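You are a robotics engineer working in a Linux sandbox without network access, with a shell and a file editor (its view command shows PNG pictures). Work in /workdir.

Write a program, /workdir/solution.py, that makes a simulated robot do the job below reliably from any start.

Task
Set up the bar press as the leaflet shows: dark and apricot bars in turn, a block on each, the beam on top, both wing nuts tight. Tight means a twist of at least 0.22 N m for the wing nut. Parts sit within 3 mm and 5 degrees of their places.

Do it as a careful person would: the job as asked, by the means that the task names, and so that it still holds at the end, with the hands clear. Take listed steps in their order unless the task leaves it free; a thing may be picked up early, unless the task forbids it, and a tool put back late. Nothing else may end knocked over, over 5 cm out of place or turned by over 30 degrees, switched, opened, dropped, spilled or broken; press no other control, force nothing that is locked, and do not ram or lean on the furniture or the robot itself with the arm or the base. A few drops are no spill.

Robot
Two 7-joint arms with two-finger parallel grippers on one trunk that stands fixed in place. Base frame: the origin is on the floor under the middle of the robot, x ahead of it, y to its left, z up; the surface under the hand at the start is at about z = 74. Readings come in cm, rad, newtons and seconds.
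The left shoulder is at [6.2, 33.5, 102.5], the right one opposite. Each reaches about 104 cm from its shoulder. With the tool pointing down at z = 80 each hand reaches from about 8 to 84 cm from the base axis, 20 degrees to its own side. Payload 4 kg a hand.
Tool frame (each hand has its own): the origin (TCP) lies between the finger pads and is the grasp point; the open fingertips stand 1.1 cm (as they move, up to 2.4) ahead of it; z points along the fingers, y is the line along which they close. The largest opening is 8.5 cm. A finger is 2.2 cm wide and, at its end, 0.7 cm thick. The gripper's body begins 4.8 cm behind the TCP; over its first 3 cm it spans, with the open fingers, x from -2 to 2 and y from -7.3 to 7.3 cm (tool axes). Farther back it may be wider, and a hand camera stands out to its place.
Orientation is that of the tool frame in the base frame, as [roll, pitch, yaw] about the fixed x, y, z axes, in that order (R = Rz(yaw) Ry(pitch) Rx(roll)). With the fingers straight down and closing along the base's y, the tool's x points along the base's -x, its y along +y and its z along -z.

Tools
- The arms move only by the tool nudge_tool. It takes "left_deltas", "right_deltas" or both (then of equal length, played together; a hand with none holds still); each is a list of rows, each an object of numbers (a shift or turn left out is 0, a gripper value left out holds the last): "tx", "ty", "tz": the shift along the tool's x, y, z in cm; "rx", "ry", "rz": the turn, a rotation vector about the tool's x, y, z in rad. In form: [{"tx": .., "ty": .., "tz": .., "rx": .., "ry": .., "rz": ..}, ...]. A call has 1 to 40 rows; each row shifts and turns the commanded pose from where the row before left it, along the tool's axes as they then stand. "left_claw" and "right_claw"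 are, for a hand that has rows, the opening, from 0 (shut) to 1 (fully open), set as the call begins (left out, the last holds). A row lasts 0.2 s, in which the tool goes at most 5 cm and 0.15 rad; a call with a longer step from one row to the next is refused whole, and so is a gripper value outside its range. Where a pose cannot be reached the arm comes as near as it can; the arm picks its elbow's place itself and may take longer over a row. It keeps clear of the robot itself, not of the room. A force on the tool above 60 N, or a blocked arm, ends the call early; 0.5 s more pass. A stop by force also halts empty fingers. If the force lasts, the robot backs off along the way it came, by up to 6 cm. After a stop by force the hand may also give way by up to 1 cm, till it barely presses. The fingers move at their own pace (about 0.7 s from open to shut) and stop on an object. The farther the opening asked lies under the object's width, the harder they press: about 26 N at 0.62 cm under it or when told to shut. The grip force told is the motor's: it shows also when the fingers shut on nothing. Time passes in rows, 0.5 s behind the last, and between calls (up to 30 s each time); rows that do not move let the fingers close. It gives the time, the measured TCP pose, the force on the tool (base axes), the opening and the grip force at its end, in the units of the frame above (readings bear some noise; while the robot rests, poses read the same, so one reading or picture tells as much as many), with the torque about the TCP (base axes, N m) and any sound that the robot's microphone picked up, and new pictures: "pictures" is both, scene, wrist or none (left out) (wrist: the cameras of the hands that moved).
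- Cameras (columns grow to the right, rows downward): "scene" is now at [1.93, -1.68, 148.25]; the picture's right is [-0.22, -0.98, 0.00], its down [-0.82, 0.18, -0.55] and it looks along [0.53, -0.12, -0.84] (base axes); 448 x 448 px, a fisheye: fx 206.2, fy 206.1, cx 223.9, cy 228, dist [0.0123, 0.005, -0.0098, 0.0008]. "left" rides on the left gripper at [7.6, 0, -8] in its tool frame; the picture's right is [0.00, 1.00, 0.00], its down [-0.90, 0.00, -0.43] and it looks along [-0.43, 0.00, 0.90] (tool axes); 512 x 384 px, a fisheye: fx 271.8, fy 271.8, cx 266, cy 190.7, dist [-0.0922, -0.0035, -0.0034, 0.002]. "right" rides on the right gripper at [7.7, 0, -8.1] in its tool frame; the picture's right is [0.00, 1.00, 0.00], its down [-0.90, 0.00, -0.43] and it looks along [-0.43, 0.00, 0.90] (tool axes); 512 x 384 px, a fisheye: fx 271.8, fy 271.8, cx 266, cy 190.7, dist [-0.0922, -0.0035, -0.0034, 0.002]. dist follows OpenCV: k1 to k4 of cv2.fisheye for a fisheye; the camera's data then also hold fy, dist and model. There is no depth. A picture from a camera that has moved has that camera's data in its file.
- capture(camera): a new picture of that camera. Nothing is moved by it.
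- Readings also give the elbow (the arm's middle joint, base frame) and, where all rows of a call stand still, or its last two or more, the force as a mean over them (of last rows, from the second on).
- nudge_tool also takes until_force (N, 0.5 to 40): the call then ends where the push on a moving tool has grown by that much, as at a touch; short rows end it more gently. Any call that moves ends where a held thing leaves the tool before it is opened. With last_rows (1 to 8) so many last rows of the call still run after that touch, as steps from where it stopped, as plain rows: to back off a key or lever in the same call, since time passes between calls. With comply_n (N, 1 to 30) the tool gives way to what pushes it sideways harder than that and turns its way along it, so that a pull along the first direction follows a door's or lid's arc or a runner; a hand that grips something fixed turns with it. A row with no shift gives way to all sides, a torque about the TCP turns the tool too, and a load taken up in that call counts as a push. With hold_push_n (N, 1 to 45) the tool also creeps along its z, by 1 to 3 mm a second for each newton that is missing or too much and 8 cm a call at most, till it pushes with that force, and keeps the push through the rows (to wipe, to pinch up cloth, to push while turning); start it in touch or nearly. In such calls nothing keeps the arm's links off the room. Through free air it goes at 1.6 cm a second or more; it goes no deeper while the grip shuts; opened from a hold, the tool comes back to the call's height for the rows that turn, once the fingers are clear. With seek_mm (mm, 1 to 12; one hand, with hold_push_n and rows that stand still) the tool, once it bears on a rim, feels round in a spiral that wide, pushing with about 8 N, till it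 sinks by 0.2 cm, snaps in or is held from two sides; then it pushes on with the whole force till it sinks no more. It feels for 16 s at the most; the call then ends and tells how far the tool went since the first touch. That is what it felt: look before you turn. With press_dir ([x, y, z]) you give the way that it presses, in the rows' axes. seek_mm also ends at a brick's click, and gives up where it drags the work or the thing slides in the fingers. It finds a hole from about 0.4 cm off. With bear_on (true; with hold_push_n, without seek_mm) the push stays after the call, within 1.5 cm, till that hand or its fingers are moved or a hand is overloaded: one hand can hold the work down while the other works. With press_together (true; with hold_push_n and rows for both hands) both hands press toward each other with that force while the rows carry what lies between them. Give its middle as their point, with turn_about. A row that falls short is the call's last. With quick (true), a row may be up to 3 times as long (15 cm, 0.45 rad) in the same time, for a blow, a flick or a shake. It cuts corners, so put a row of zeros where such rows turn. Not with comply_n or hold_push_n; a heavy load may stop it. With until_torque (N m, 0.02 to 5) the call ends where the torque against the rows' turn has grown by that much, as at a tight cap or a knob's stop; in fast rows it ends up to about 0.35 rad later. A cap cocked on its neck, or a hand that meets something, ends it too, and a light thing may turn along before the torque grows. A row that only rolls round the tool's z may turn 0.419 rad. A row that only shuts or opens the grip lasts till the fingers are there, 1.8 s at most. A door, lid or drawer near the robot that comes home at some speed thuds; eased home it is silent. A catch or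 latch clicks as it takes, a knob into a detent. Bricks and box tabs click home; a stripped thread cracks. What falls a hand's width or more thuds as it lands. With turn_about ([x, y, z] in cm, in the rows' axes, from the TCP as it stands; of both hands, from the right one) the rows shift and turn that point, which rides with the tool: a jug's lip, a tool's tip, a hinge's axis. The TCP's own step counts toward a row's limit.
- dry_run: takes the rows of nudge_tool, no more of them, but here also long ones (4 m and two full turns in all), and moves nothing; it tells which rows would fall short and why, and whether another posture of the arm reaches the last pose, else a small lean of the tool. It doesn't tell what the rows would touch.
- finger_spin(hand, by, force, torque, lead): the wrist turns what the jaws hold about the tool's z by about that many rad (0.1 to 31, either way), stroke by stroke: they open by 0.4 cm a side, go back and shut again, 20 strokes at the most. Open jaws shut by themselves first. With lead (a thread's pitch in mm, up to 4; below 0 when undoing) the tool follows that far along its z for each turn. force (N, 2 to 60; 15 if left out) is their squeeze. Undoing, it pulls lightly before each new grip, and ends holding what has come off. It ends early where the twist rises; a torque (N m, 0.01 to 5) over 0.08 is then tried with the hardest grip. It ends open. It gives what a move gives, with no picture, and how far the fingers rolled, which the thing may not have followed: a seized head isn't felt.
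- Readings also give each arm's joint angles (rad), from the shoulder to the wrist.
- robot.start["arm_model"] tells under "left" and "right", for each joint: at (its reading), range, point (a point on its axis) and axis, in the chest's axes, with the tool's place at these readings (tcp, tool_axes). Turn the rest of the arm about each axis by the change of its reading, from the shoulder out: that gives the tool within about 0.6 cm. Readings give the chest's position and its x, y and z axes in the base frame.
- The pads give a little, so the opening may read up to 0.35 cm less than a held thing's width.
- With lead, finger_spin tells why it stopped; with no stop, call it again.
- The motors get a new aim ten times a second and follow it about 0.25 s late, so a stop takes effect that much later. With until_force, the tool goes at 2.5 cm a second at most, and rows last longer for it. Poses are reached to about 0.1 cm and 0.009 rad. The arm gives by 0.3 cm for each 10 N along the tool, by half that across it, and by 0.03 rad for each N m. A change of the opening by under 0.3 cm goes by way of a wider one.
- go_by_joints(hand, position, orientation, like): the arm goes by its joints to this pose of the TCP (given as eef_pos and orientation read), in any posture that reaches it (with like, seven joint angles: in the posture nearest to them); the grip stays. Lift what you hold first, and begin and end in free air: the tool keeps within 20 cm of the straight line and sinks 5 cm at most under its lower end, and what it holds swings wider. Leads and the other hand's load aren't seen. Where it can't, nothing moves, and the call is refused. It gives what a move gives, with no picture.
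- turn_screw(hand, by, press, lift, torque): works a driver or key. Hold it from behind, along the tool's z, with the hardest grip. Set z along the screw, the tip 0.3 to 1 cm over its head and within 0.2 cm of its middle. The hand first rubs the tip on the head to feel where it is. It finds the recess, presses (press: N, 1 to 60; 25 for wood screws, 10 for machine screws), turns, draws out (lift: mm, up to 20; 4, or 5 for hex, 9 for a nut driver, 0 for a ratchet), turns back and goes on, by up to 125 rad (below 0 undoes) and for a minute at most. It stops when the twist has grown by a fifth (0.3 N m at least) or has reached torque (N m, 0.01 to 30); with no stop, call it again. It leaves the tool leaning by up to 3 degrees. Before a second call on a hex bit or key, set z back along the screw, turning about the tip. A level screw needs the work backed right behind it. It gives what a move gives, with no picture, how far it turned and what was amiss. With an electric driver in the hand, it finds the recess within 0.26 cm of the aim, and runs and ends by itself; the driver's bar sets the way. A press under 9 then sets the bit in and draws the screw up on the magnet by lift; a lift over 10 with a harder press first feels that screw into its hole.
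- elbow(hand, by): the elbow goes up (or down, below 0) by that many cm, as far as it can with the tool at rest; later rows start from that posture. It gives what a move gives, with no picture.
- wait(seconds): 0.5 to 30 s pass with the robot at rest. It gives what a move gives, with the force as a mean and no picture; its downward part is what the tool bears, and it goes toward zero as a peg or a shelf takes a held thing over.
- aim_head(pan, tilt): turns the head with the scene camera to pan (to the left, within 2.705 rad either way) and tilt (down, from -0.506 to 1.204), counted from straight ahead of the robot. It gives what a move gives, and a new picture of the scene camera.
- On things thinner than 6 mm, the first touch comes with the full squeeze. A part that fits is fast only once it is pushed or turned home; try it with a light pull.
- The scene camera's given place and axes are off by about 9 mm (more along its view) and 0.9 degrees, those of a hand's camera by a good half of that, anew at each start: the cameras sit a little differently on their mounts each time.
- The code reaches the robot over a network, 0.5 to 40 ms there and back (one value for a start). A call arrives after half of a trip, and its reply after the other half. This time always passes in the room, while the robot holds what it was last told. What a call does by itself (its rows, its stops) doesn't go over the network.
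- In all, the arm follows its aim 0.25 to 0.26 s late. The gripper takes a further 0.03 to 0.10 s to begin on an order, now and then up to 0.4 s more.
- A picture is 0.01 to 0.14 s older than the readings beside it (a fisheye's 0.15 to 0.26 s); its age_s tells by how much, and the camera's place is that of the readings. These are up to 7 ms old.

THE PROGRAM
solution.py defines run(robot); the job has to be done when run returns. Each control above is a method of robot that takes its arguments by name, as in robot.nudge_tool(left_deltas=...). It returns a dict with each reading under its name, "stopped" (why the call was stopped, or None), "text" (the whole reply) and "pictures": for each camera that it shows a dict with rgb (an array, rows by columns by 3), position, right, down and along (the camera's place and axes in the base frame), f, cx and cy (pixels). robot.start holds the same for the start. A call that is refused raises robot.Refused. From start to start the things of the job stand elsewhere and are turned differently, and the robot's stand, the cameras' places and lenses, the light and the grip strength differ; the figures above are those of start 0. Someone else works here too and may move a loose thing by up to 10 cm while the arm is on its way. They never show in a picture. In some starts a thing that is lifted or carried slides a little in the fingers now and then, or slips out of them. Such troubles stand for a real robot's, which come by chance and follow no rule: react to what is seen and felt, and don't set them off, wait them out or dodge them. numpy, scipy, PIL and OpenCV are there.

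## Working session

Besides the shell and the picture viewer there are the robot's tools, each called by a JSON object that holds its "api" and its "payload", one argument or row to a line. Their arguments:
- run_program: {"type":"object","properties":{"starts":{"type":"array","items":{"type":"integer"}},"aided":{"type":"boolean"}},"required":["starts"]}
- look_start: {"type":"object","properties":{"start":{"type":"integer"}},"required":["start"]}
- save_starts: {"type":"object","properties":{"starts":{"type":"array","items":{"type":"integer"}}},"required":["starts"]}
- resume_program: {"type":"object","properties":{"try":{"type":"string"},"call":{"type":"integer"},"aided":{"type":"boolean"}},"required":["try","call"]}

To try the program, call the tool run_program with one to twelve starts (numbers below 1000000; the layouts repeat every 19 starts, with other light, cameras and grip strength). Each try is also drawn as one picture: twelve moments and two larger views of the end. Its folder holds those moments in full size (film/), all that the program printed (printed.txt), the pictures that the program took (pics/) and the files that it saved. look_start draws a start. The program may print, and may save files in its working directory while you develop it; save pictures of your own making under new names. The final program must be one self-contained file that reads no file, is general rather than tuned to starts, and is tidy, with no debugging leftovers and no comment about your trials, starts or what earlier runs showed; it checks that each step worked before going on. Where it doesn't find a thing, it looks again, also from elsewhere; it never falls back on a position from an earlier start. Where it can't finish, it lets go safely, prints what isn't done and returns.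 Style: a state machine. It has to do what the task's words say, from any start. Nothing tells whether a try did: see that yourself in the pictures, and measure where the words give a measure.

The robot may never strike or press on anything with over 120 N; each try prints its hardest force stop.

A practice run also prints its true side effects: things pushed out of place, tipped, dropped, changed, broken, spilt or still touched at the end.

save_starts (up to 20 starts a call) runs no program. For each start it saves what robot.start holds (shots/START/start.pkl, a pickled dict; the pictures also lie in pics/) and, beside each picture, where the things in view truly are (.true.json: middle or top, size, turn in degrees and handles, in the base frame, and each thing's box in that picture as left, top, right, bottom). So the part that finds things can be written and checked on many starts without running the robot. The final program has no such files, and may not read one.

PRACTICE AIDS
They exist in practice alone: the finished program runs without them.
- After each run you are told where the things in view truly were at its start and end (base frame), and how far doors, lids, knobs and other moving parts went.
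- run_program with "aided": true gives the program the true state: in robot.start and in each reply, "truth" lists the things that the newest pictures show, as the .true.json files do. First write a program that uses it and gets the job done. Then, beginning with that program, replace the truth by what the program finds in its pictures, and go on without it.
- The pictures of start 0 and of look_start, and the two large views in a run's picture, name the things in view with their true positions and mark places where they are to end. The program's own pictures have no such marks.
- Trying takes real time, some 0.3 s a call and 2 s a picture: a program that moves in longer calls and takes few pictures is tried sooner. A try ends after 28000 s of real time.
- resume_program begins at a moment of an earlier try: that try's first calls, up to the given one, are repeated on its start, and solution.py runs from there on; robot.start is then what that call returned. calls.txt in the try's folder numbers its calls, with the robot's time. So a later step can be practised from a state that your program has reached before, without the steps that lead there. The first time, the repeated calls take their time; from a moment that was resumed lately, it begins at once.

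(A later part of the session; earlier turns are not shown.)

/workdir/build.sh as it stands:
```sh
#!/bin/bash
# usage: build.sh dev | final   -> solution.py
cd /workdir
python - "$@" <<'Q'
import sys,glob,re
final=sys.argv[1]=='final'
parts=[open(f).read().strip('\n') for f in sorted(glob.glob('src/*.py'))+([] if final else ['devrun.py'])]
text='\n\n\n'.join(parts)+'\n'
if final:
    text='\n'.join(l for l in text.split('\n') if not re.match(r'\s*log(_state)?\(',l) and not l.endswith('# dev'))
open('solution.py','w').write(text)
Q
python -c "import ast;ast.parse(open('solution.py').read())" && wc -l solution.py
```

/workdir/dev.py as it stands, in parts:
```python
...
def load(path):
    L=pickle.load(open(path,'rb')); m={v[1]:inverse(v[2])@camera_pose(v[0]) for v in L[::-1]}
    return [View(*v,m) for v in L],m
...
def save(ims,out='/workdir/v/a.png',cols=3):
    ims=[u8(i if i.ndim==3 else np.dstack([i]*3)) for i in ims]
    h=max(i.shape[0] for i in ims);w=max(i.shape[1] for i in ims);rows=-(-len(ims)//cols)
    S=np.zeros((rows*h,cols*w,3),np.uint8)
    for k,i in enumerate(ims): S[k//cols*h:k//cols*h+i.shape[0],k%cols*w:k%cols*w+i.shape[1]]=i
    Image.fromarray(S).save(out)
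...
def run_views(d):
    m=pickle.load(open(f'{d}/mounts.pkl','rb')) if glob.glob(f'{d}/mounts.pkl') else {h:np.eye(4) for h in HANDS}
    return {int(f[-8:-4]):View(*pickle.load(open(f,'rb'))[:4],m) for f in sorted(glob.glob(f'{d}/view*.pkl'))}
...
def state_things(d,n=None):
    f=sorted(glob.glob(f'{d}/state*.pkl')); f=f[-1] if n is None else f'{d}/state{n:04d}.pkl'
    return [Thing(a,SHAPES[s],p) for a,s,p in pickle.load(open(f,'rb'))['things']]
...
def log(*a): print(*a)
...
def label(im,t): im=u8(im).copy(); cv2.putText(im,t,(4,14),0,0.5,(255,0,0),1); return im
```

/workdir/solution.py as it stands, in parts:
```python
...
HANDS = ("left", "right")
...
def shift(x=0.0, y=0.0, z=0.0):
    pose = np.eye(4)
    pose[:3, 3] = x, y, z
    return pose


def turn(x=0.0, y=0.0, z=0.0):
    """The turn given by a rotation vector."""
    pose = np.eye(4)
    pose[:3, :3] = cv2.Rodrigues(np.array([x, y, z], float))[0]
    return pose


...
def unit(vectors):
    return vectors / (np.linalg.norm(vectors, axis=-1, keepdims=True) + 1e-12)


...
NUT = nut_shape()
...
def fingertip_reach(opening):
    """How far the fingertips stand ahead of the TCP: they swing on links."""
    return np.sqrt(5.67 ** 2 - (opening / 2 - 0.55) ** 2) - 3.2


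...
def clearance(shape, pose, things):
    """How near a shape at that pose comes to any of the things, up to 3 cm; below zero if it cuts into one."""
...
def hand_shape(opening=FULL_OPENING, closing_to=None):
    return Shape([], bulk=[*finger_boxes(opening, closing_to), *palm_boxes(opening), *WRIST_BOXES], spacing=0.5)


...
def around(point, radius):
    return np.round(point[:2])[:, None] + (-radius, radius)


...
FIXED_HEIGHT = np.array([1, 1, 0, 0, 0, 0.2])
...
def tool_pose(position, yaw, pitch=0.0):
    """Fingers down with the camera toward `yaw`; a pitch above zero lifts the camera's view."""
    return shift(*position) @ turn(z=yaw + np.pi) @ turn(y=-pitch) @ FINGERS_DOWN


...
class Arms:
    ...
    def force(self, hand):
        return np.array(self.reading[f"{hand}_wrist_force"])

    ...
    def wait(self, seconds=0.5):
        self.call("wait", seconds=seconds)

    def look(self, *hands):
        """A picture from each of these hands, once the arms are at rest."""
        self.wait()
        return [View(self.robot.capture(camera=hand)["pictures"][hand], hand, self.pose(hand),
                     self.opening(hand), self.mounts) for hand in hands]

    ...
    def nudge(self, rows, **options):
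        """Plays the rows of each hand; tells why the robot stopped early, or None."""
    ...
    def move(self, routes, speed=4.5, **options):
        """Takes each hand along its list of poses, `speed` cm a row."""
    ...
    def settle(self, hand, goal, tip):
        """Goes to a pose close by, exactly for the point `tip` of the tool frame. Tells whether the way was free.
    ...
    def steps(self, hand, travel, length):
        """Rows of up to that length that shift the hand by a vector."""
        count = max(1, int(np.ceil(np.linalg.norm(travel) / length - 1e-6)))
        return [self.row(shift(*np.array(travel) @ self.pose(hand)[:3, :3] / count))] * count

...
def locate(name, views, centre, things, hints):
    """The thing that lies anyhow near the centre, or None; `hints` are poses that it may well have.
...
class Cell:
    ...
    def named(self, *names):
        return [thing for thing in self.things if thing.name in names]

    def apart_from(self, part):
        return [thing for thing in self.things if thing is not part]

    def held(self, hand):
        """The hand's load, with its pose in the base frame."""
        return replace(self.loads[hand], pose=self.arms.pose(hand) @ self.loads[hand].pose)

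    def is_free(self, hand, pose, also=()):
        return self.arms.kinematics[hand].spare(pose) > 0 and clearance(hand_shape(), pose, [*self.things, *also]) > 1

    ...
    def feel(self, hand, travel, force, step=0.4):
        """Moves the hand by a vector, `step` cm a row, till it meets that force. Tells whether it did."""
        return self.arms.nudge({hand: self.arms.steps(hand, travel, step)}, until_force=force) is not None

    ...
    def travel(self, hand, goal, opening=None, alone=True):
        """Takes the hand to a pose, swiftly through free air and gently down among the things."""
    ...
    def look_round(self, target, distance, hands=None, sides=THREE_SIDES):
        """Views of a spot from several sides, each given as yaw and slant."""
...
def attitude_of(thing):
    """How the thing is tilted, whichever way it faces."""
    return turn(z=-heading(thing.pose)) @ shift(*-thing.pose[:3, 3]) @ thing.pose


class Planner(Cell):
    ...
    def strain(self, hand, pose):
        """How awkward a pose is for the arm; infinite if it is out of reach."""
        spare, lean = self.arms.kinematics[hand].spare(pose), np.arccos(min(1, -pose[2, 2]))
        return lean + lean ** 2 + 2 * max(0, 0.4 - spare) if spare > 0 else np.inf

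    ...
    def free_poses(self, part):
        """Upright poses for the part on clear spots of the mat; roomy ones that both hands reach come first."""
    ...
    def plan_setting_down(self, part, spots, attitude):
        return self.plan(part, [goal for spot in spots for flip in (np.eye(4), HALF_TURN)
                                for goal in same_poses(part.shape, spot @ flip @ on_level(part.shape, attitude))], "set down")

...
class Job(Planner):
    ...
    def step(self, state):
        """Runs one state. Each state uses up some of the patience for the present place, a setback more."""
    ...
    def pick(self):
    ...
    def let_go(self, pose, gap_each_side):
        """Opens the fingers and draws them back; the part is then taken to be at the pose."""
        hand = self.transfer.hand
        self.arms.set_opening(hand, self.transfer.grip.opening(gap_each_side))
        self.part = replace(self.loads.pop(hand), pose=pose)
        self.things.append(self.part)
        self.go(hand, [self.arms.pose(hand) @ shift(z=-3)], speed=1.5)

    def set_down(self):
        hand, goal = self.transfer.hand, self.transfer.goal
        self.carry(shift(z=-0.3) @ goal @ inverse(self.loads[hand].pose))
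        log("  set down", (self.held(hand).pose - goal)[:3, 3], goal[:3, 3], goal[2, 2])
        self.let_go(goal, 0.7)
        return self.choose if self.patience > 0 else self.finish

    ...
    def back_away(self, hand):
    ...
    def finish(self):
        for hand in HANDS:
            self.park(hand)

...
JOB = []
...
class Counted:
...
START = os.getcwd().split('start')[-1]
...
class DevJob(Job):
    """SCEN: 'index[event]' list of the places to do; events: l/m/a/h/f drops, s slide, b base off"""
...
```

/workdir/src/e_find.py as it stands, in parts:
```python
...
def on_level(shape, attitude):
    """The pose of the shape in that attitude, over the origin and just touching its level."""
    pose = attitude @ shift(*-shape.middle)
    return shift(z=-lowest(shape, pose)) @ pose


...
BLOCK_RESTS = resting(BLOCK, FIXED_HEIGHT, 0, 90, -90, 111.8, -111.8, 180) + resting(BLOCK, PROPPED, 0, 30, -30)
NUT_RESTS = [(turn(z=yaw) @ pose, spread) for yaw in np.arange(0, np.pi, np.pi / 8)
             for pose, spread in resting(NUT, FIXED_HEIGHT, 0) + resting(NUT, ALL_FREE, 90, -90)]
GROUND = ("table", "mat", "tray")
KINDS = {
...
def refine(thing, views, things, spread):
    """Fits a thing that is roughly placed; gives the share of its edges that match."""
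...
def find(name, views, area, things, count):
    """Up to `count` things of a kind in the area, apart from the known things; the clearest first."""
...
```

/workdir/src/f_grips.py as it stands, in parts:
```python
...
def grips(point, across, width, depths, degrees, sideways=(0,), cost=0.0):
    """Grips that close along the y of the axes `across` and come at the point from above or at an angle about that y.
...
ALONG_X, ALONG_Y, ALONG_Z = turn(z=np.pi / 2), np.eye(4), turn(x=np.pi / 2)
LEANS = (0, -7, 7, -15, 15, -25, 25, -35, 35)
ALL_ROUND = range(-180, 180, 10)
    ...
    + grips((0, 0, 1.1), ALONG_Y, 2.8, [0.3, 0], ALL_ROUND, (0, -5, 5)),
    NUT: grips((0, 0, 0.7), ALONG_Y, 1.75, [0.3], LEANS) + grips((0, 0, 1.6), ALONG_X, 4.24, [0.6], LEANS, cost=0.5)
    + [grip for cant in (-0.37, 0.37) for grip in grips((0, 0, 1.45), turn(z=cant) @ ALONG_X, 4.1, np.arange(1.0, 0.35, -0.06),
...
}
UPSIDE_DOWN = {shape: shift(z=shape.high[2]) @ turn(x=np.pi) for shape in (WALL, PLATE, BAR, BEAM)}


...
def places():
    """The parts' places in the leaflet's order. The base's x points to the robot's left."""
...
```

```bash
cd /workdir; python - <<'E'
import re
p='src/e_find.py'; s=open(p).read()
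old=s[s.index("NUT_RESTS = "):s.index("GROUND = ")]
new='''NUT_ON_SIDE = [on_level(NUT, turn(x=np.pi / 2) @ turn(z=wing_up)) for wing_up in (-0.32, 0.32)]
NUT_RESTS = [(turn(z=yaw) @ pose, FIXED_HEIGHT) for yaw in np.arange(0, 2 * np.pi, np.pi / 8)
             for pose in NUT_ON_SIDE + [on_level(NUT, np.eye(4))] * int(yaw < np.pi)]
'''
s=s.replace(old,new); open(p,'w').write(s)
p='src/f_grips.py'; s=open(p).read()
old=s[s.index("    NUT: grips((0, 0, 0.7), ALONG_Y, 1.75, [0.3], LEANS)"):s.index("}\nUPSIDE_DOWN")]
new='''    NUT: grips((0, 0, 0.7), ALONG_Y, 1.75, [0.3], LEANS) + grips((0, 0, 1.05), ALONG_Z, 2.0, [0.55, 0.2], ALL_ROUND),
'''
s=s.replace(old,new); open(p,'w').write(s)
E
cat > exnut.py <<'E'
def run(robot):
    job = DevJob(Counted(robot)); JOB.append(job); state = job.survey
    while state != job.choose: state = job.step(state)
    A = job.arms; rnd = random.Random(int(START))
    job.place = job.places[16]; job.setbacks = 1
    nuts = job.named('nut'); nut = min(nuts, key=lambda n: n.pose[2, 2]); job.part = nut
    def see(c):
        job.things = job.apart_from(job.part)
        job.views = job.look_round(np.r_[c[:2], 76], 19, sides=((1.3, 0.5), (0, 0.2), (-1.3, 0.5)))
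        f = find('nut', job.views, around(c, 8), job.things, 1)
        m = refine(f[0], job.views, job.things, FIXED_HEIGHT) if f else 0
        if m < 0.5:
            job.views += job.look_round(np.r_[c[:2], 76], 24, sides=((2.1, 0.5), (0, -0.4), (-2.1, 0.5)))
            f = [locate('nut', job.views, np.r_[c[:2], 78], job.things, [t.pose for t in f])]
        job.part = f[0]; job.things.append(job.part)
        log('SEEN', m, job.part.middle, 'tilt', np.degrees(np.arccos(job.part.pose[2, 2].clip(-1, 1))), 'moved', job.part.middle - c)
        return job.part
    def tip(nut, method, overlap):
        axis = unit(nut.pose[:3, 2] * (1, 1, 0)); rim = nut.pose[:3, 3] + (0, 0, 0.86)
        opts = []
        for hand in HANDS:
            for flip in (1, -1):
                tool = tool_pose(rim - (0.72 - overlap) * axis + (0, 0, fingertip_reach(0)), np.arctan2(axis[1], axis[0]) + flip * np.pi / 2)
                room = min(clearance(hand_shape(0.0), shift(*(-k * axis - (0, 0, 0.3 * k))) @ tool, job.apart_from(nut)) for k in (0, 1, 2))
                opts.append((job.strain(hand, tool) + 100 * (room < 0.2), hand, tool))
        cost, hand, tool = min(opts, key=lambda o: o[0])
        if cost > 50: return False
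        job.travel(hand, shift(z=2.5) @ tool, 0); A.look(hand)
        A.settle(hand, shift(z=0.6) @ tool, np.zeros(3))
        touched = job.feel(hand, (0, 0, -1.0), 2.5, 0.15)
        log('TIP', method, overlap, hand, touched, (A.pose(hand) - tool)[:3, 3], A.force(hand))
        t0 = A.pose(hand)
        if method == 'push':
            for k in range(2):
                A.nudge({hand: A.steps(hand, -0.9 * axis, 0.1)}, hold_push_n=3)
                log('   ', (A.pose(hand) - t0)[:3, 3] @ axis, (A.pose(hand) - t0)[2, 3], A.force(hand), A.reading['stopped']); A.look(hand)
        else:
            rows = A.steps(hand, (0, 0, -0.1), 0.1) + A.steps(hand, -0.5 * axis, 0.12) + A.steps(hand, -1.0 * axis - (0, 0, 0.65), 0.12) + A.steps(hand, -0.8 * axis, 0.2)
            A.nudge({hand: rows}, until_force=12)
            log('   ', (A.pose(hand) - t0)[:3, 3] @ axis, (A.pose(hand) - t0)[2, 3], A.force(hand), A.reading['stopped']); A.look(hand)
        A.move({hand: [shift(*(-0.8 * axis + (0, 0, 3))) @ A.pose(hand)]}, speed=1.0)
        return True
    methods = [('push', 0.3), ('arc', 0.3)]; k = int(START) % 2
    while A.reading['clock'] < 750:
        try:
            nut = see(job.part.middle)
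            if nut.pose[2, 2] > 0.9:
                spots = job.free_poses(nut)[:40]; rnd.shuffle(spots)
                job.transfer = job.plan_setting_down(nut, spots[:12], np.eye(4)); job.pick()
                hand = job.transfer.hand; tool = job.transfer.goal @ job.transfer.grip.pose
                goal = max((shift(z=4.5) @ tool @ turn(x=s * 0.9) for s in (1, -1)), key=lambda g: job.is_free(hand, g))
                job.travel(hand, goal); job.let_go(job.held(hand).pose, 1.0); log('DROPPED')
            elif abs(nut.pose[2, 2]) < 0.3 and tip(nut, *methods[k % 2]): k += 1
            else:
                job.transfer = job.plan_setting_down(nut, job.free_poses(nut), attitude_of(nut)); log('RELOCATE', job.transfer and job.transfer.grip.width)
                job.pick(); job.set_down()
        except Exception:
            log(traceback.format_exc()[-400:])
            if job.part is None: break
            if job.loads: job.let_go(job.held(job.transfer.hand).pose, 0.7)
            for h in job.busy: job.back_away(h)
            A.wait(20)
    job.finish()
E
./build.sh dev; cat exnut.py >> solution.py; echo '{}' > scen.json
cat > t19.py <<'E'
exec(open('/workdir/dev.py').read())
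d='runs/031_start31'
V=run_views(d); T=[t for t in state_things(d,707) if t.name!='nut']
for ks in ([k for k in V if k<40],[k for k in V if 689<k<=700]):
    t0=time.time()
    print(ks,[(t.middle,t.pose[2,:3],refine(t,[V[k] for k in ks],T,FIXED_HEIGHT)) for t in find('nut',[V[k] for k in ks],around(np.array([58,-44]),8),T,1)],time.time()-t0)
E
python t19.py; for s in 8 0 3 4; do python t6.py $s; done
```

```text
2114 solution.py
[6, 7, 10, 11, 14, 15, 18, 19, 23, 26, 29, 33, 36, 39] [(array([ 57.78, -44.56,  74.87]), array([0.31, 0.95, 0.  ]), np.float64(0.5938803894297635))] 4.149662017822266
[696, 700] [(array([ 57.81, -44.38,  74.87]), array([0.31, 0.95, 0.  ]), np.float64(0.6006711409395973))] 1.8685064315795898
8 7 p:r1.1 p:r1.2 [apricot bar [ 53. -40.] 90 4s -> set down right w7.6 [28. -3.] tilt0 leans 60,30 c4.8] b:r2.6
0 6 [block [ 56. -51.] 90 1s -> set down right w5.1 [ 41. -25.] tilt0 leans 50,40 c2.8]
3 7 p:r0.8 p:r0.9 [apricot bar [ 69. -28.] 90 3s -> set down left w7.6 [41. 42.] tilt0 leans 50,40 c5.2]
4 11 [apricot bar [ 65. -48.] 0 6s -> set down right w7.6 [ 52. -10.] tilt0 leans 0,0 c0.5]
```

{"api": "run_program", "payload": {
  "starts": [29,31,10,12],
  "aided": true
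}}

```text
start 29: the program ran to its end; ended at 798 s after 289 calls; force stops 0; side effects: none; picture: runs/032_start29/film.png
truly, at the start (base frame, cm): press base middle [46.8, 5.5, 80.7], turned -89.0 degrees; side wall middle [50.9, 30.6, 78.1], turned -89.0 degrees; side wall middle [55.7, 30.7, 78.1], turned -89.0 degrees; cross plate middle [30.5, 27.7, 77.6], turned -89.0 degrees; cross plate middle [33.9, 27.8, 77.6], turned -89.0 degrees; cross plate middle [37.3, 27.8, 77.6], turned -89.0 degrees; cross plate middle [40.7, 27.9, 77.6], turned -89.0 degrees; cross plate middle [44.1, 28.0, 77.6], turned -89.0 degrees; dark bar middle [64.1, -16.0, 75.5], turned -151.0 degrees; press block middle [37.7, -12.6, 77.2], turned 93.0 degrees; apricot bar middle [54.0, -24.6, 76.8], turned -89.0 degrees; press block middle [42.7, -21.8, 77.2], turned -125.0 degrees; dark bar middle [61.3, 10.9, 76.1], turned -83.0 degrees; press block middle [29.6, -26.9, 77.2], turned 84.0 degrees; apricot bar middle [51.8, -39.0, 75.8], turned 33.0 degrees; press block middle [41.7, -31.1, 77.2], turned -89.0 degrees
truly, at the end (base frame, cm): press base middle [46.8, 5.5, 80.7], turned -89.0 degrees; side wall middle [50.9, 30.6, 78.1], turned -89.0 degrees; side wall middle [55.7, 30.7, 78.1], turned -89.0 degrees; cross plate middle [30.5, 27.7, 77.6], turned -89.0 degrees; cross plate middle [33.9, 27.8, 77.6], turned -89.0 degrees; cross plate middle [37.3, 27.8, 77.6], turned -89.0 degrees; cross plate middle [40.7, 27.9, 77.6], turned -89.0 degrees; cross plate middle [44.1, 28.0, 77.6], turned -89.0 degrees; dark bar middle [64.1, -16.0, 75.5], turned -151.0 degrees; press block middle [37.7, -12.6, 77.2], turned 93.0 degrees; apricot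 bar middle [54.0, -24.6, 76.8], turned -89.0 degrees; press block middle [42.7, -21.8, 77.2], turned -125.0 degrees; dark bar middle [61.3, 10.9, 76.1], turned -83.0 degrees; press block middle [29.6, -26.9, 77.2], turned 84.0 degrees; apricot bar middle [51.8, -39.0, 75.8], turned 33.0 degrees; press block middle [41.7, -31.1, 77.2], turned -89.0 degrees

start 31: the program ran to its end; ended at 769 s after 275 calls; force stops 0; side effects: none; picture: runs/032_start31/film.png
truly, at the start (base frame, cm): press base middle [51.3, 6.4, 80.6], turned 6.0 degrees; side wall middle [51.4, 26.0, 78.1], turned -90.0 degrees; side wall middle [56.2, 26.0, 78.1], turned -90.0 degrees; cross plate middle [31.0, 23.5, 77.6], turned -90.0 degrees; cross plate middle [34.4, 23.5, 77.6], turned -90.0 degrees; cross plate middle [37.8, 23.5, 77.6], turned -90.0 degrees; cross plate middle [41.2, 23.5, 77.6], turned -90.0 degrees; cross plate middle [44.6, 23.5, 77.6], turned -90.0 degrees; dark bar middle [49.7, -42.9, 75.0], turned 89.0 degrees; press block middle [41.5, -44.9, 75.8], turned 91.0 degrees; apricot bar middle [52.2, -21.4, 76.8], turned 141.0 degrees; press block middle [63.8, -29.1, 75.8], turned 172.0 degrees; dark bar middle [59.3, -10.6, 76.4], turned -92.0 degrees; press block middle [41.4, -17.5, 77.2], turned -116.0 degrees; apricot bar middle [50.4, -7.7, 76.4], turned 4.0 degrees; press block middle [29.0, -29.8, 77.2], turned -159.0 degrees
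truly, at the end (base frame, cm): press base middle [51.3, 6.4, 80.6], turned 6.0 degrees; side wall middle [51.4, 26.0, 78.1], turned -90.0 degrees; side wall middle [56.2, 26.0, 78.1], turned -90.0 degrees; cross plate middle [31.0, 23.5, 77.6], turned -90.0 degrees; cross plate middle [34.4, 23.5, 77.6], turned -90.0 degrees; cross plate middle [37.8, 23.5, 77.6], turned -90.0 degrees; cross plate middle [41.2, 23.5, 77.6], turned -90.0 degrees; cross plate middle [44.6, 23.5, 77.6], turned -90.0 degrees; dark bar middle [49.7, -42.9, 75.0], turned 89.0 degrees; press block middle [41.5, -44.9, 75.8], turned 91.0 degrees; apricot bar middle [52.2, -21.4, 76.8], turned 141.0 degrees; press block middle [63.8, -29.1, 75.8], turned 172.0 degrees; dark bar middle [59.3, -10.6, 76.4], turned -92.0 degrees; press block middle [41.4, -17.5, 77.2], turned -116.0 degrees; apricot bar middle [50.4, -7.7, 76.4], turned 4.0 degrees; press block middle [29.0, -29.8, 77.2], turned -159.0 degrees

start 10: the program ran to its end; ended at 795 s after 280 calls; force stops 0; side effects: none; picture: runs/032_start10/film.png
truly, at the start (base frame, cm): press base middle [46.8, 5.5, 80.7], turned -89.0 degrees; side wall middle [50.9, 30.6, 78.1], turned -89.0 degrees; side wall middle [55.7, 30.7, 78.1], turned -89.0 degrees; cross plate middle [30.6, 27.7, 77.6], turned -89.0 degrees; cross plate middle [34.0, 27.7, 77.6], turned -89.0 degrees; cross plate middle [37.3, 27.8, 77.6], turned -89.0 degrees; cross plate middle [40.7, 27.9, 77.6], turned -89.0 degrees; cross plate middle [44.1, 28.0, 77.6], turned -89.0 degrees; dark bar middle [64.1, -16.1, 75.5], turned -151.0 degrees; press block middle [37.7, -12.6, 77.2], turned 93.0 degrees; apricot bar middle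 [54.0, -24.6, 76.8], turned -89.0 degrees; press block middle [42.6, -21.8, 77.2], turned -125.0 degrees; dark bar middle [61.3, 10.8, 76.1], turned -83.0 degrees; press block middle [29.6, -26.9, 77.2], turned 84.0 degrees; apricot bar middle [51.8, -39.1, 75.8], turned 33.0 degrees; press block middle [41.7, -31.1, 77.2], turned -89.0 degrees
truly, at the end (base frame, cm): press base middle [46.8, 5.5, 80.7], turned -89.0 degrees; side wall middle [50.9, 30.6, 78.1], turned -89.0 degrees; side wall middle [55.7, 30.7, 78.1], turned -89.0 degrees; cross plate middle [30.6, 27.7, 77.6], turned -89.0 degrees; cross plate middle [34.0, 27.7, 77.6], turned -89.0 degrees; cross plate middle [37.3, 27.8, 77.6], turned -89.0 degrees; cross plate middle [40.7, 27.9, 77.6], turned -89.0 degrees; cross plate middle [44.1, 28.0, 77.6], turned -89.0 degrees; dark bar middle [64.1, -16.1, 75.5], turned -151.0 degrees; press block middle [37.7, -12.6, 77.2], turned 93.0 degrees; apricot bar middle [54.0, -24.6, 76.8], turned -89.0 degrees; press block middle [42.6, -21.8, 77.2], turned -125.0 degrees; dark bar middle [61.3, 10.8, 76.1], turned -83.0 degrees; press block middle [29.6, -26.9, 77.2], turned 84.0 degrees; apricot bar middle [51.8, -39.1, 75.8], turned 33.0 degrees; press block middle [41.7, -31.1, 77.2], turned -89.0 degrees

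start 12: the program ran to its end; ended at 806 s after 270 calls; force stops 0; side effects: none; picture: runs/032_start12/film.png
truly, at the start (base frame, cm): press base middle [51.3, 6.4, 80.6], turned 6.0 degrees; side wall middle [51.4, 26.0, 78.1], turned -90.0 degrees; side wall middle [56.2, 26.0, 78.1], turned -90.0 degrees; cross plate middle [31.0, 23.5, 77.6], turned -90.0 degrees; cross plate middle [34.4, 23.5, 77.6], turned -90.0 degrees; cross plate middle [37.8, 23.5, 77.6], turned -90.0 degrees; cross plate middle [41.2, 23.5, 77.6], turned -90.0 degrees; cross plate middle [44.6, 23.5, 77.6], turned -90.0 degrees; dark bar middle [49.7, -42.9, 75.0], turned 88.0 degrees; press block middle [41.4, -44.9, 75.8], turned 91.0 degrees; apricot bar middle [52.2, -21.4, 76.8], turned 141.0 degrees; press block middle [63.8, -29.1, 75.8], turned 172.0 degrees; dark bar middle [59.3, -10.6, 76.4], turned -92.0 degrees; press block middle [41.4, -17.5, 77.2], turned -116.0 degrees; apricot bar middle [50.4, -7.7, 76.4], turned 4.0 degrees; press block middle [29.0, -29.8, 77.2], turned -159.0 degrees
truly, at the end (base frame, cm): press base middle [51.3, 6.4, 80.6], turned 6.0 degrees; side wall middle [51.4, 26.0, 78.1], turned -90.0 degrees; side wall middle [56.2, 26.0, 78.1], turned -90.0 degrees; cross plate middle [31.0, 23.5, 77.6], turned -90.0 degrees; cross plate middle [34.4, 23.5, 77.6], turned -90.0 degrees; cross plate middle [37.8, 23.5, 77.6], turned -90.0 degrees; cross plate middle [41.2, 23.5, 77.6], turned -90.0 degrees; cross plate middle [44.6, 23.5, 77.6], turned -90.0 degrees; dark bar middle [49.7, -42.9, 75.0], turned 88.0 degrees; press block middle [41.4, -44.9, 75.8], turned 91.0 degrees; apricot bar middle [52.2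, -21.4, 76.8], turned 141.0 degrees; press block middle [63.8, -29.1, 75.8], turned 172.0 degrees; dark bar middle [59.3, -10.6, 76.4], turned -92.0 degrees; press block middle [41.4, -17.5, 77.2], turned -116.0 degrees; apricot bar middle [50.4, -7.7, 76.4], turned 4.0 degrees; press block middle [29.0, -29.8, 77.2], turned -159.0 degrees
```

```bash
cd /workdir; for s in 29 31 10 12; do echo == $s; grep -v -E "hover|at grip|rack|wall \[|plate \[|bar \[|block \[|beam \[|parked" runs/032_start$s/log.txt | cut -c1-170 | head -60; done
```

```text
== 29
[44s #21] elbow [ 0.6   0.72 -0.68  1.29  0.69  1.33  1.31]
[74s #40] calibrated 0.958 [46.83  5.52 77.75] 1.593
[74s #40] nut [[28.5, -20.3, 76.5], [38.0, -39.1, 74.9]]
[126s #50] elbow [ 0.09  0.35  0.62  2.06 -0.48  0.99 -0.67]
[149s #63]   locate nut 0 [(0, 1.11, 0.59, 1.73, [38.0, -39.0, 74.9]), (1, 1.1, 0.59, 1.72, [38.0, -39.0, 74.9]), (5, 1.1, 0.58, 1.73, [38.0, -39.0, 74.9])]
[149s #63] SEEN 0 [ 37.98 -39.04  74.93] tilt 93.267 moved [-0.06  0.07  0.06]
[149s #63] RELOCATE 2.0
[188s #77]   closed [ 0.14  0.05 -0.21] [0.8 0.6 4.2] 1.93 36.4
[203s #81]   set down [-0.01 -0.04  0.05] [33.53 -4.69 76.38] -0.057
[210s #84] elbow [ 0.38  0.66 -0.94  1.77  0.74  1.24  0.52]
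[234s #97] elbow [ 0.57  0.39 -0.62  1.98  0.61  0.89  1.36]
[247s #106]   locate nut 0 [(7, 1.21, 0.64, 1.9, [33.5, -3.7, 76.4]), (4, 1.2, 0.64, 1.87, [33.5, -3.7, 76.4]), (6, 1.2, 0.64, 1.87, [33.5, -3.7, 76.4])]
[247s #106] SEEN 0 [33.53 -3.71 76.42] tilt 97.553 moved [-0.03 -0.09  0.1 ]
[288s #119] TIP arc 0.3 left False [ 0.02  0.03 -0.39] [ 0.4 -1.1 -0.1]
[293s #120]     -2.37 -0.64 [0.  0.1 1.1] None
[327s #137] elbow [ 0.56  0.39 -0.64  1.98  0.62  0.89  1.34]
[340s #146]   locate nut 0 [(7, 1.19, 0.64, 1.82, [33.5, -3.7, 76.4]), (8, 1.19, 0.64, 1.82, [33.5, -3.7, 76.4]), (0, 1.18, 0.63, 1.84, [33.5, -3.7, 76.4])]
[340s #146] SEEN 0 [33.51 -3.71 76.4 ] tilt 96.882 moved [-0.02  0.   -0.02]
[373s #155] TIP push 0.3 left False [-0.07 -0.05 -0.35] [ 0.   0.5 -0.5]
[376s #156]     -0.911 -0.87 [-0.6 -0.3 -0.8] None
[379s #159]     -1.686 -1.71 [0.  2.8 5.9] None
[414s #176] elbow [ 0.56  0.4  -0.65  1.98  0.63  0.9   1.34]
[427s #185]   locate nut 0 [(0, 1.08, 0.61, 1.55, [34.0, -3.2, 76.3]), (1, 1.07, 0.61, 1.54, [34.0, -3.2, 76.3]), (11, 1.07, 0.62, 1.51, [34.0, -3.2, 76.3])]
[427s #185] SEEN 0 [33.96 -3.24 76.3 ] tilt 124.752 moved [ 0.45  0.47 -0.11]
[427s #185] RELOCATE None
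[427s #185] Traceback (most recent call last):
  File "solution.py", line 2170, in run
    job.pick(); job.set_down()
    ~~~~~~~~^^
  File "solution.py", line 1600, in pick
    hand, grip, part = self.transfer.hand, self.transfer.grip, self.part
                       ^^^^^^^^^^^^^^^^^^
AttributeError: 'NoneType' object has no attribute 'hand'

[473s #189] elbow [ 0.53  0.56 -0.65  1.77  0.59  1.13  0.67]
[508s #210]   locate nut 0 [(5, 1.01, 0.57, 1.47, [34.0, -3.2, 76.3]), (10, 1.01, 0.56, 1.49, [33.9, -3.2, 76.3]), (2, 1.0, 0.56, 1.48, [34.0, -3.2, 76.3])]
[508s #210] SEEN 0 [33.96 -3.24 76.3 ] tilt 124.481 moved [ 0. -0. -0.]
[508s #210] RELOCATE None
[508s #210] Traceback (most recent call last):
  File "solution.py", line 2170, in run
    job.pick(); job.set_down()
    ~~~~~~~~^^
  File "solution.py", line 1600, in pick
    hand, grip, part = self.transfer.hand, self.transfer.grip, self.part
                       ^^^^^^^^^^^^^^^^^^
AttributeError: 'NoneType' object has no attribute 'hand'

[577s #226] elbow [ 0.45  0.45 -0.8   1.96  0.71  0.95  1.27]
[591s #235]   locate nut 0 [(0, 1.02, 0.58, 1.48, [34.0, -3.3, 76.3]), (1, 1.02, 0.57, 1.48, [34.0, -3.3, 76.3]), (9, 1.01, 0.57, 1.47, [34.0, -3.3, 76.3])]
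[591s #235] SEEN 0 [33.98 -3.25 76.3 ] tilt 124.55 moved [ 0.02 -0.01  0.01]
[591s #235] RELOCATE None
[591s #235] Traceback (most recent call last):
  File "solution.py", line 2170, in run
    job.pick(); job.set_down()
    ~~~~~~~~^^
  File "solution.py", line 1600, in pick
    hand, grip, part = self.transfer.hand, self.transfer.grip, self.part
                       ^^^^^^^^^^^^^^^^^^
AttributeError: 'NoneType' object has no attribute 'hand'

== 31
[45s #21] elbow [ 0.58  0.81 -0.68  1.14  0.73  1.4   1.36]
[62s #31] elbow [ 0.12  0.27  0.71  2.02 -0.23  0.93  0.2 ]
[77s #41] calibrated 0.961 [51.22  6.4  77.75] 0.103
[77s #41] nut [[27.2, -12.4, 76.5], [57.7, -44.6, 74.9]]
[129s #51] elbow [ 0.03  0.79  0.73  1.35 -0.7   1.38 -0.73]
[152s #64]   locate nut 0 [(6, 1.19, 0.67, 1.73, [57.7, -44.5, 75.1]), (4, 1.19, 0.67, 1.73, [57.7, -44.5, 75.1]), (0, 1.19, 0.67, 1.73, [57.7, -44.5, 75.1])]
[152s #64] SEEN 0 [ 57.75 -44.46  75.07] tilt 92.236 moved [0.05 0.1  0.19]
[152s #64] RELOCATE 2.0
[193s #78]   closed [-0.01 -0.03 -0.27] [-0.3  0.8  4. ] 1.13 21.0
[193s #78] last):
  File "solution.py", line 2170, in run
    job.pick(); job.set_down()
    ~~~~~~~~^^
  File "solution.py", line 1610, in pick
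    self.loads[hand] = self.grasp(hand, grip, part)
                       ~~~~~~~~~~^^^^^^^^^^^^^^^^^^
  File "solution.py", line 1637, in grasp
    raise Setback(f"the {part.name} is not between the fingers")
<run_path>.Setback: the nut is not between the fingers

[255s #102]   locate nut 0 [(1, 1.18, 0.65, 1.74, [58.0, -44.9, 75.1]), (9, 1.17, 0.65, 1.75, [58.0, -44.9, 75.0]), (10, 1.17, 0.65, 1.75, [58.0, -44.9, 75.0])]
[255s #102] SEEN 0 [ 58.02 -44.91  75.06] tilt 92.533 moved [ 0.28 -0.45 -0.01]
[255s #102] RELOCATE 2.0
[289s #111]   closed [ 0.03 -0.1   0.12] [ 0.7 -0.5  0.6] 1.98 21.2
[301s #115]   set down [0.   0.21 0.24] [42.05 -7.02 76.35] -0.044
[335s #130] elbow [ 0.3   0.49 -0.73  1.87  0.7   0.98  1.32]
[349s #139]   locate nut 1 [(8, 1.22, 0.65, 1.91, [41.9, -7.9, 76.5]), (0, 1.22, 0.65, 1.91, [41.9, -7.9, 76.5]), (5, 1.22, 0.64, 1.92, [41.9, -7.9, 76.5])]
[349s #139] SEEN 0.44 [41.9  -7.87 76.47] tilt 92.797 moved [-0.16  0.23  0.17]
[376s #141] elbow [ 0.5   0.74 -0.61  1.4   0.44  1.14  1.86]
[392s #152] TIP arc 0.3 left False [-0.    0.07 -0.39] [0.9 0.  0.2]
[396s #153]     -2.258 -0.77 [ 0.6 -0.3  0.3] None
[406s #157] elbow [ 0.14  0.27  0.73  2.03 -0.23  0.92  0.21]
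[451s #179]   locate nut 1 [(11, 1.2, 0.64, 1.87, [41.9, -7.9, 76.5]), (10, 1.19, 0.64, 1.84, [41.9, -7.9, 76.5]), (9, 1.19, 0.64, 1.85, [41.9, -7.9, 76.5])]
[451s #179] SEEN 0.454 [41.93 -7.93 76.46] tilt 91.482 moved [ 0.03 -0.07 -0.02]
[479s #181] elbow [ 0.47  0.76 -0.67  1.39  0.48  1.16  1.85]
[493s #190] TIP push 0.3 left False [ 0.03 -0.04 -0.3 ] [0.5 0.2 1.5]
[495s #191]     -0.919 -0.34 [ 0.5 -0.2 -0.5] None
[498s #194]     -1.823 -1.48 [-0.7 -0.3 -0.2] None
[508s #198] elbow [ 0.27  0.29  0.91  2.04 -0.29  0.94  0.29]
[536s #212] elbow [ 0.36  0.47 -0.63  1.87  0.64  0.94  1.37]
[549s #221]   locate nut 0 [(1, 1.17, 0.63, 1.78, [42.3, -8.7, 76.4]), (9, 1.16, 0.62, 1.79, [42.3, -8.7, 76.4]), (5, 1.16, 0.63, 1.77, [42.3, -8.7, 76.4])]
[549s #221] SEEN 0 [42.3  -8.66 76.44] tilt 122.443 moved [ 0.36 -0.73 -0.01]
[549s #221] RELOCATE None
[549s #221] Traceback (most recent call last):
  File "solution.py", line 2170, in run
    job.pick(); job.set_down()
    ~~~~~~~~^^
  File "solution.py", line 1600, in pick
    hand, grip, part = self.transfer.hand, self.transfer.grip, self.part
                       ^^^^^^^^^^^^^^^^^^
AttributeError: 'NoneType' object has no attribute 'hand'

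[622s #237] elbow [ 0.32  0.48 -0.68  1.87  0.66  0.95  1.35]
[635s #246]   locate nut 0 [(4, 1.15, 0.63, 1.74, [42.3, -8.7, 76.4]), (8, 1.15, 0.64, 1.72, [42.3, -8.7, 76.4]), (10, 1.15, 0.63, 1.73, [42.3, -8.7, 76.4])]
[635s #246] SEEN 0 [42.31 -8.68 76.42] tilt 122.006 moved [ 0.01 -0.02 -0.02]
[635s #246] RELOCATE None
[635s #246] Traceback (most recent call last):
  File "solution.py", line 2170, in run
    job.pick(); job.set_down()
    ~~~~~~~~^^
== 10
[74s #39] calibrated 0.947 [46.85  5.52 77.75] 1.592
[74s #39] nut [[28.5, -20.3, 76.5], [38.1, -39.1, 74.9]]
[146s #61]   locate nut 0 [(8, 1.15, 0.62, 1.77, [37.9, -39.1, 74.9]), (7, 1.15, 0.62, 1.77, [38.0, -39.1, 74.9]), (5, 1.15, 0.62, 1.77, [37.9, -39.1, 74.9])]
[146s #61] SEEN 0 [ 37.95 -39.08  74.94] tilt 93.085 moved [-0.15  0.02  0.07]
[146s #61] RELOCATE 2.0
[181s #71] e "solution.py", line 2170, in run
    job.pick(); job.set_down()
    ~~~~~~~~^^
  File "solution.py", line 1610, in pick
    self.loads[hand] = self.grasp(hand, grip, part)
                       ~~~~~~~~~~^^^^^^^^^^^^^^^^^^
  File "solution.py", line 1633, in grasp
    raise Setback(f"the fingers met something before the {part.name}")
<run_path>.Setback: the fingers met something before the nut

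[246s #95]   locate nut 0 [(4, 1.14, 0.6, 1.77, [38.0, -39.1, 74.9]), (2, 1.13, 0.6, 1.78, [38.0, -39.1, 74.9]), (9, 1.13, 0.6, 1.77, [38.0, -39.1, 74.9])]
[246s #95] SEEN 0 [ 37.96 -39.1   74.91] tilt 93.146 moved [ 0.01 -0.01 -0.03]
[246s #95] RELOCATE 2.0
[281s #105] e "solution.py", line 2170, in run
    job.pick(); job.set_down()
    ~~~~~~~~^^
  File "solution.py", line 1610, in pick
    self.loads[hand] = self.grasp(hand, grip, part)
                       ~~~~~~~~~~^^^^^^^^^^^^^^^^^^
  File "solution.py", line 1633, in grasp
    raise Setback(f"the fingers met something before the {part.name}")
<run_path>.Setback: the fingers met something before the nut

[312s #109] elbow [-0.51  0.41 -0.69  2.02  0.55  1.02  0.61]
[335s #122] elbow [-0.5   0.25 -0.71  2.18  0.56  0.82  1.32]
[348s #131]   locate nut 0 [(10, 1.15, 0.62, 1.77, [38.0, -39.1, 74.9]), (11, 1.15, 0.62, 1.76, [38.0, -39.1, 74.9]), (9, 1.14, 0.61, 1.77, [38.0, -39.1, 75.0])]
[348s #131] SEEN 0 [ 37.98 -39.09  74.95] tilt 92.843 moved [0.02 0.   0.04]
[348s #131] RELOCATE 2.0
[374s #138] e "solution.py", line 2170, in run
    job.pick(); job.set_down()
    ~~~~~~~~^^
  File "solution.py", line 1610, in pick
    self.loads[hand] = self.grasp(hand, grip, part)
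                       ~~~~~~~~~~^^^^^^^^^^^^^^^^^^
  File "solution.py", line 1633, in grasp
    raise Setback(f"the fingers met something before the {part.name}")
<run_path>.Setback: the fingers met something before the nut

[438s #162]   locate nut 0 [(8, 1.16, 0.64, 1.74, [38.0, -39.1, 74.9]), (4, 1.15, 0.63, 1.74, [38.0, -39.1, 74.9]), (2, 1.15, 0.63, 1.74, [38.0, -39.1, 74.9])]
[438s #162] SEEN 0 [ 37.98 -39.08  74.9 ] tilt 92.791 moved [ 0.    0.01 -0.05]
[438s #162] RELOCATE 2.0
[469s #171] e "solution.py", line 2170, in run
    job.pick(); job.set_down()
    ~~~~~~~~^^
  File "solution.py", line 1610, in pick
    self.loads[hand] = self.grasp(hand, grip, part)
                       ~~~~~~~~~~^^^^^^^^^^^^^^^^^^
  File "solution.py", line 1633, in grasp
    raise Setback(f"the fingers met something before the {part.name}")
<run_path>.Setback: the fingers met something before the nut

[500s #175] elbow [-0.56  0.42 -0.74  2.02  0.56  1.03  0.6 ]
[535s #196]   locate nut 0 [(5, 1.12, 0.6, 1.74, [38.0, -39.1, 74.9]), (10, 1.11, 0.59, 1.73, [38.0, -39.1, 74.9]), (11, 1.11, 0.59, 1.75, [38.0, -39.1, 74.9])]
[535s #196] SEEN 0 [ 37.97 -39.07  74.89] tilt 92.974 moved [-0.01  0.01 -0.01]
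[535s #196] RELOCATE 2.0
== 12
[45s #21] elbow [ 0.57  0.81 -0.7   1.13  0.74  1.41  1.36]
[62s #31] elbow [ 0.07  0.26  0.63  2.02 -0.19  0.92  0.16]
[77s #41] calibrated 0.952 [51.21  6.38 77.75] 0.103
[77s #41] nut [[27.3, -12.5, 76.5], [57.7, -44.6, 74.9]]
[129s #51] elbow [ 0.02  0.77  0.69  1.36 -0.68  1.36 -0.75]
[152s #64]   locate nut 0 [(6, 1.15, 0.65, 1.65, [57.8, -44.5, 75.0]), (11, 1.15, 0.65, 1.64, [57.8, -44.5, 75.0]), (0, 1.14, 0.65, 1.64, [57.8, -44.5, 75.0])]
[152s #64] SEEN 0 [ 57.76 -44.49  75.02] tilt 93.783 moved [0.02 0.13 0.14]
[152s #64] RELOCATE 2.0
[189s #75]   closed [-0.06 -0.03 -0.14] [1.  0.5 1. ] 1.94 28.0
[202s #79]   set down [ 0.06 -0.1   0.11] [42.02 -6.96 76.37] -0.066
[232s #94] elbow [ 0.37  0.47 -0.61  1.87  0.63  0.93  1.39]
[244s #103]   locate nut 0 [(10, 1.21, 0.65, 1.85, [42.1, -8.1, 76.4]), (4, 1.2, 0.65, 1.85, [42.1, -8.1, 76.4]), (7, 1.2, 0.64, 1.85, [42.1, -8.1, 76.4])]
[244s #103] SEEN 0 [42.07 -8.1  76.38] tilt 91.289 moved [ 0.02 -0.06  0.08]
[276s #105] elbow [ 0.48  0.75 -0.64  1.39  0.46  1.15  1.88]
[289s #113] TIP push 0.3 left True [ 0.01 -0.05 -0.25] [-0.4  0.   0.2]
[291s #114]     -0.912 -0.61 [-0.3  0.5  2.3] None
[294s #117]     -1.807 -1.4 [-0.3 -0.1 -0.3] None
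[304s #121] elbow [ 0.06  0.26  0.63  2.02 -0.18  0.92  0.16]
[344s #143]   locate nut 0 [(6, 1.13, 0.61, 1.72, [42.6, -8.9, 76.4]), (1, 1.13, 0.6, 1.74, [42.6, -8.9, 76.4]), (0, 1.12, 0.61, 1.71, [42.6, -8.9, 76.3])]
[344s #143] SEEN 0 [42.61 -8.92 76.38] tilt 123.523 moved [ 0.55 -0.82 -0.  ]
[344s #143] RELOCATE None
[344s #143] Traceback (most recent call last):
  File "solution.py", line 2170, in run
    job.pick(); job.set_down()
    ~~~~~~~~^^
  File "solution.py", line 1600, in pick
    hand, grip, part = self.transfer.hand, self.transfer.grip, self.part
                       ^^^^^^^^^^^^^^^^^^
AttributeError: 'NoneType' object has no attribute 'hand'

[413s #159] elbow [ 0.23  0.52 -0.81  1.87  0.75  1.    1.27]
[427s #168]   locate nut 0 [(5, 1.21, 0.68, 1.78, [42.6, -8.9, 76.4]), (9, 1.21, 0.68, 1.76, [42.6, -8.9, 76.4]), (4, 1.21, 0.68, 1.76, [42.6, -8.9, 76.4])]
[427s #168] SEEN 0 [42.6  -8.91 76.36] tilt 121.965 moved [-0.01  0.01 -0.01]
[427s #168] RELOCATE None
[427s #168] Traceback (most recent call last):
  File "solution.py", line 2170, in run
    job.pick(); job.set_down()
    ~~~~~~~~^^
  File "solution.py", line 1600, in pick
    hand, grip, part = self.transfer.hand, self.transfer.grip, self.part
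                       ^^^^^^^^^^^^^^^^^^
AttributeError: 'NoneType' object has no attribute 'hand'

[497s #184] elbow [ 0.3   0.48 -0.68  1.87  0.67  0.95  1.35]
[511s #193]   locate nut 0 [(5, 1.22, 0.67, 1.81, [42.6, -8.9, 76.3]), (9, 1.22, 0.68, 1.8, [42.6, -8.9, 76.3]), (4, 1.22, 0.68, 1.8, [42.6, -8.9, 76.3])]
[511s #193] SEEN 0 [42.62 -8.9  76.33] tilt 120.865 moved [ 0.02  0.01 -0.03]
[511s #193] RELOCATE None
[511s #193] Traceback (most recent call last):
  File "solution.py", line 2170, in run
    job.pick(); job.set_down()
    ~~~~~~~~^^
  File "solution.py", line 1600, in pick
    hand, grip, part = self.transfer.hand, self.transfer.grip, self.part
                       ^^^^^^^^^^^^^^^^^^
AttributeError: 'NoneType' object has no attribute 'hand'

[595s #217]   locate nut 0 [(9, 1.18, 0.65, 1.75, [42.6, -8.9, 76.3]), (0, 1.17, 0.65, 1.75, [42.6, -8.9, 76.3]), (1, 1.17, 0.65, 1.75, [42.6, -8.9, 76.3])]
[595s #217] SEEN 0 [42.61 -8.89 76.31] tilt 121.147 moved [-0.01  0.01 -0.02]
[595s #217] RELOCATE None
[595s #217] Traceback (most recent call last):
```

```bash
cd /workdir; grep "at grip" runs/032_start10/log.txt | head; cat > t19.py <<'E'
exec(open('/workdir/dev.py').read())
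ims=[]
for d,ks,c in (('runs/032_start12',(108,116,119),(42.07,-8.1,76.4)),('runs/032_start29',(110,122,150,158),(33.53,-3.71,76.4))):
    V=run_views(d); print(list(V)[20:50])
    L=pickle.load(open(glob.glob(d+'/view*.pkl')[0],'rb'))
    for k in ks:
        k=min(V,key=lambda j:abs(j-k)); v=V[k]
        ims.append(label(cv2.resize(v.rgb[170:384,150:380],None,fx=2,fy=2,interpolation=cv2.INTER_CUBIC),d[-2:]+' '+str(k)))
save(ims,cols=3)
E
python t19.py
```

```text
[181s #71]   at grip [-0.03  0.02 -0.67] [ 0.3 -0.4  1.4] stopped in row 6 (right hand): the force on the tool changed by as much as was asked; the commanded pose now lies on the row's line, as far along as the tool got
[281s #105]   at grip [ 0.03 -0.09 -0.54] [-0.1  0.6  0.7] stopped in row 6 (right hand): the force on the tool changed by as much as was asked; the commanded pose now lies on the row's line, as far along as the tool got
[374s #138]   at grip [ 0.04 -0.06 -0.53] [ 0.4 -0.1  0. ] stopped in row 6 (right hand): the force on the tool changed by as much as was asked; the commanded pose now lies on the row's line, as far along as the tool got
[469s #171]   at grip [-0.06 -0.01 -0.72] [ 0.7 -0.3  1.3] stopped in row 6 (right hand): the force on the tool changed by as much as was asked; the commanded pose now lies on the row's line, as far along as the tool got
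[565s #205]   at grip [-0.05 -0.05 -0.69] [-0.4  0.2  1.5] stopped in row 6 (right hand): the force on the tool changed by as much as was asked; the commanded pose now lies on the row's line, as far along as the tool got
[668s #240]   at grip [-0.08 -0.02 -0.75] [ 0.5 -0.4  1.6] stopped in row 6 (right hand): the force on the tool changed by as much as was asked; the commanded pose now lies on the row's line, as far along as the tool got
[767s #276]   at grip [-0.01  0.02 -0.67] [ 0.2 -0.6  1.3] stopped in row 6 (right hand): the force on the tool changed by as much as was asked; the commanded pose now lies on the row's line, as far along as the tool got
[68, 85, 89, 93, 97, 100, 103, 109, 116, 119, 126, 130, 134, 137, 140, 143, 150, 154, 158, 162, 165, 168, 175, 179, 183, 187, 190, 193, 200, 204]
[67, 88, 92, 96, 100, 103, 106, 111, 122, 128, 132, 136, 140, 143, 146, 151, 158, 161, 167, 171, 175, 179, 182, 185, 193, 197, 201, 204, 207, 210]
```

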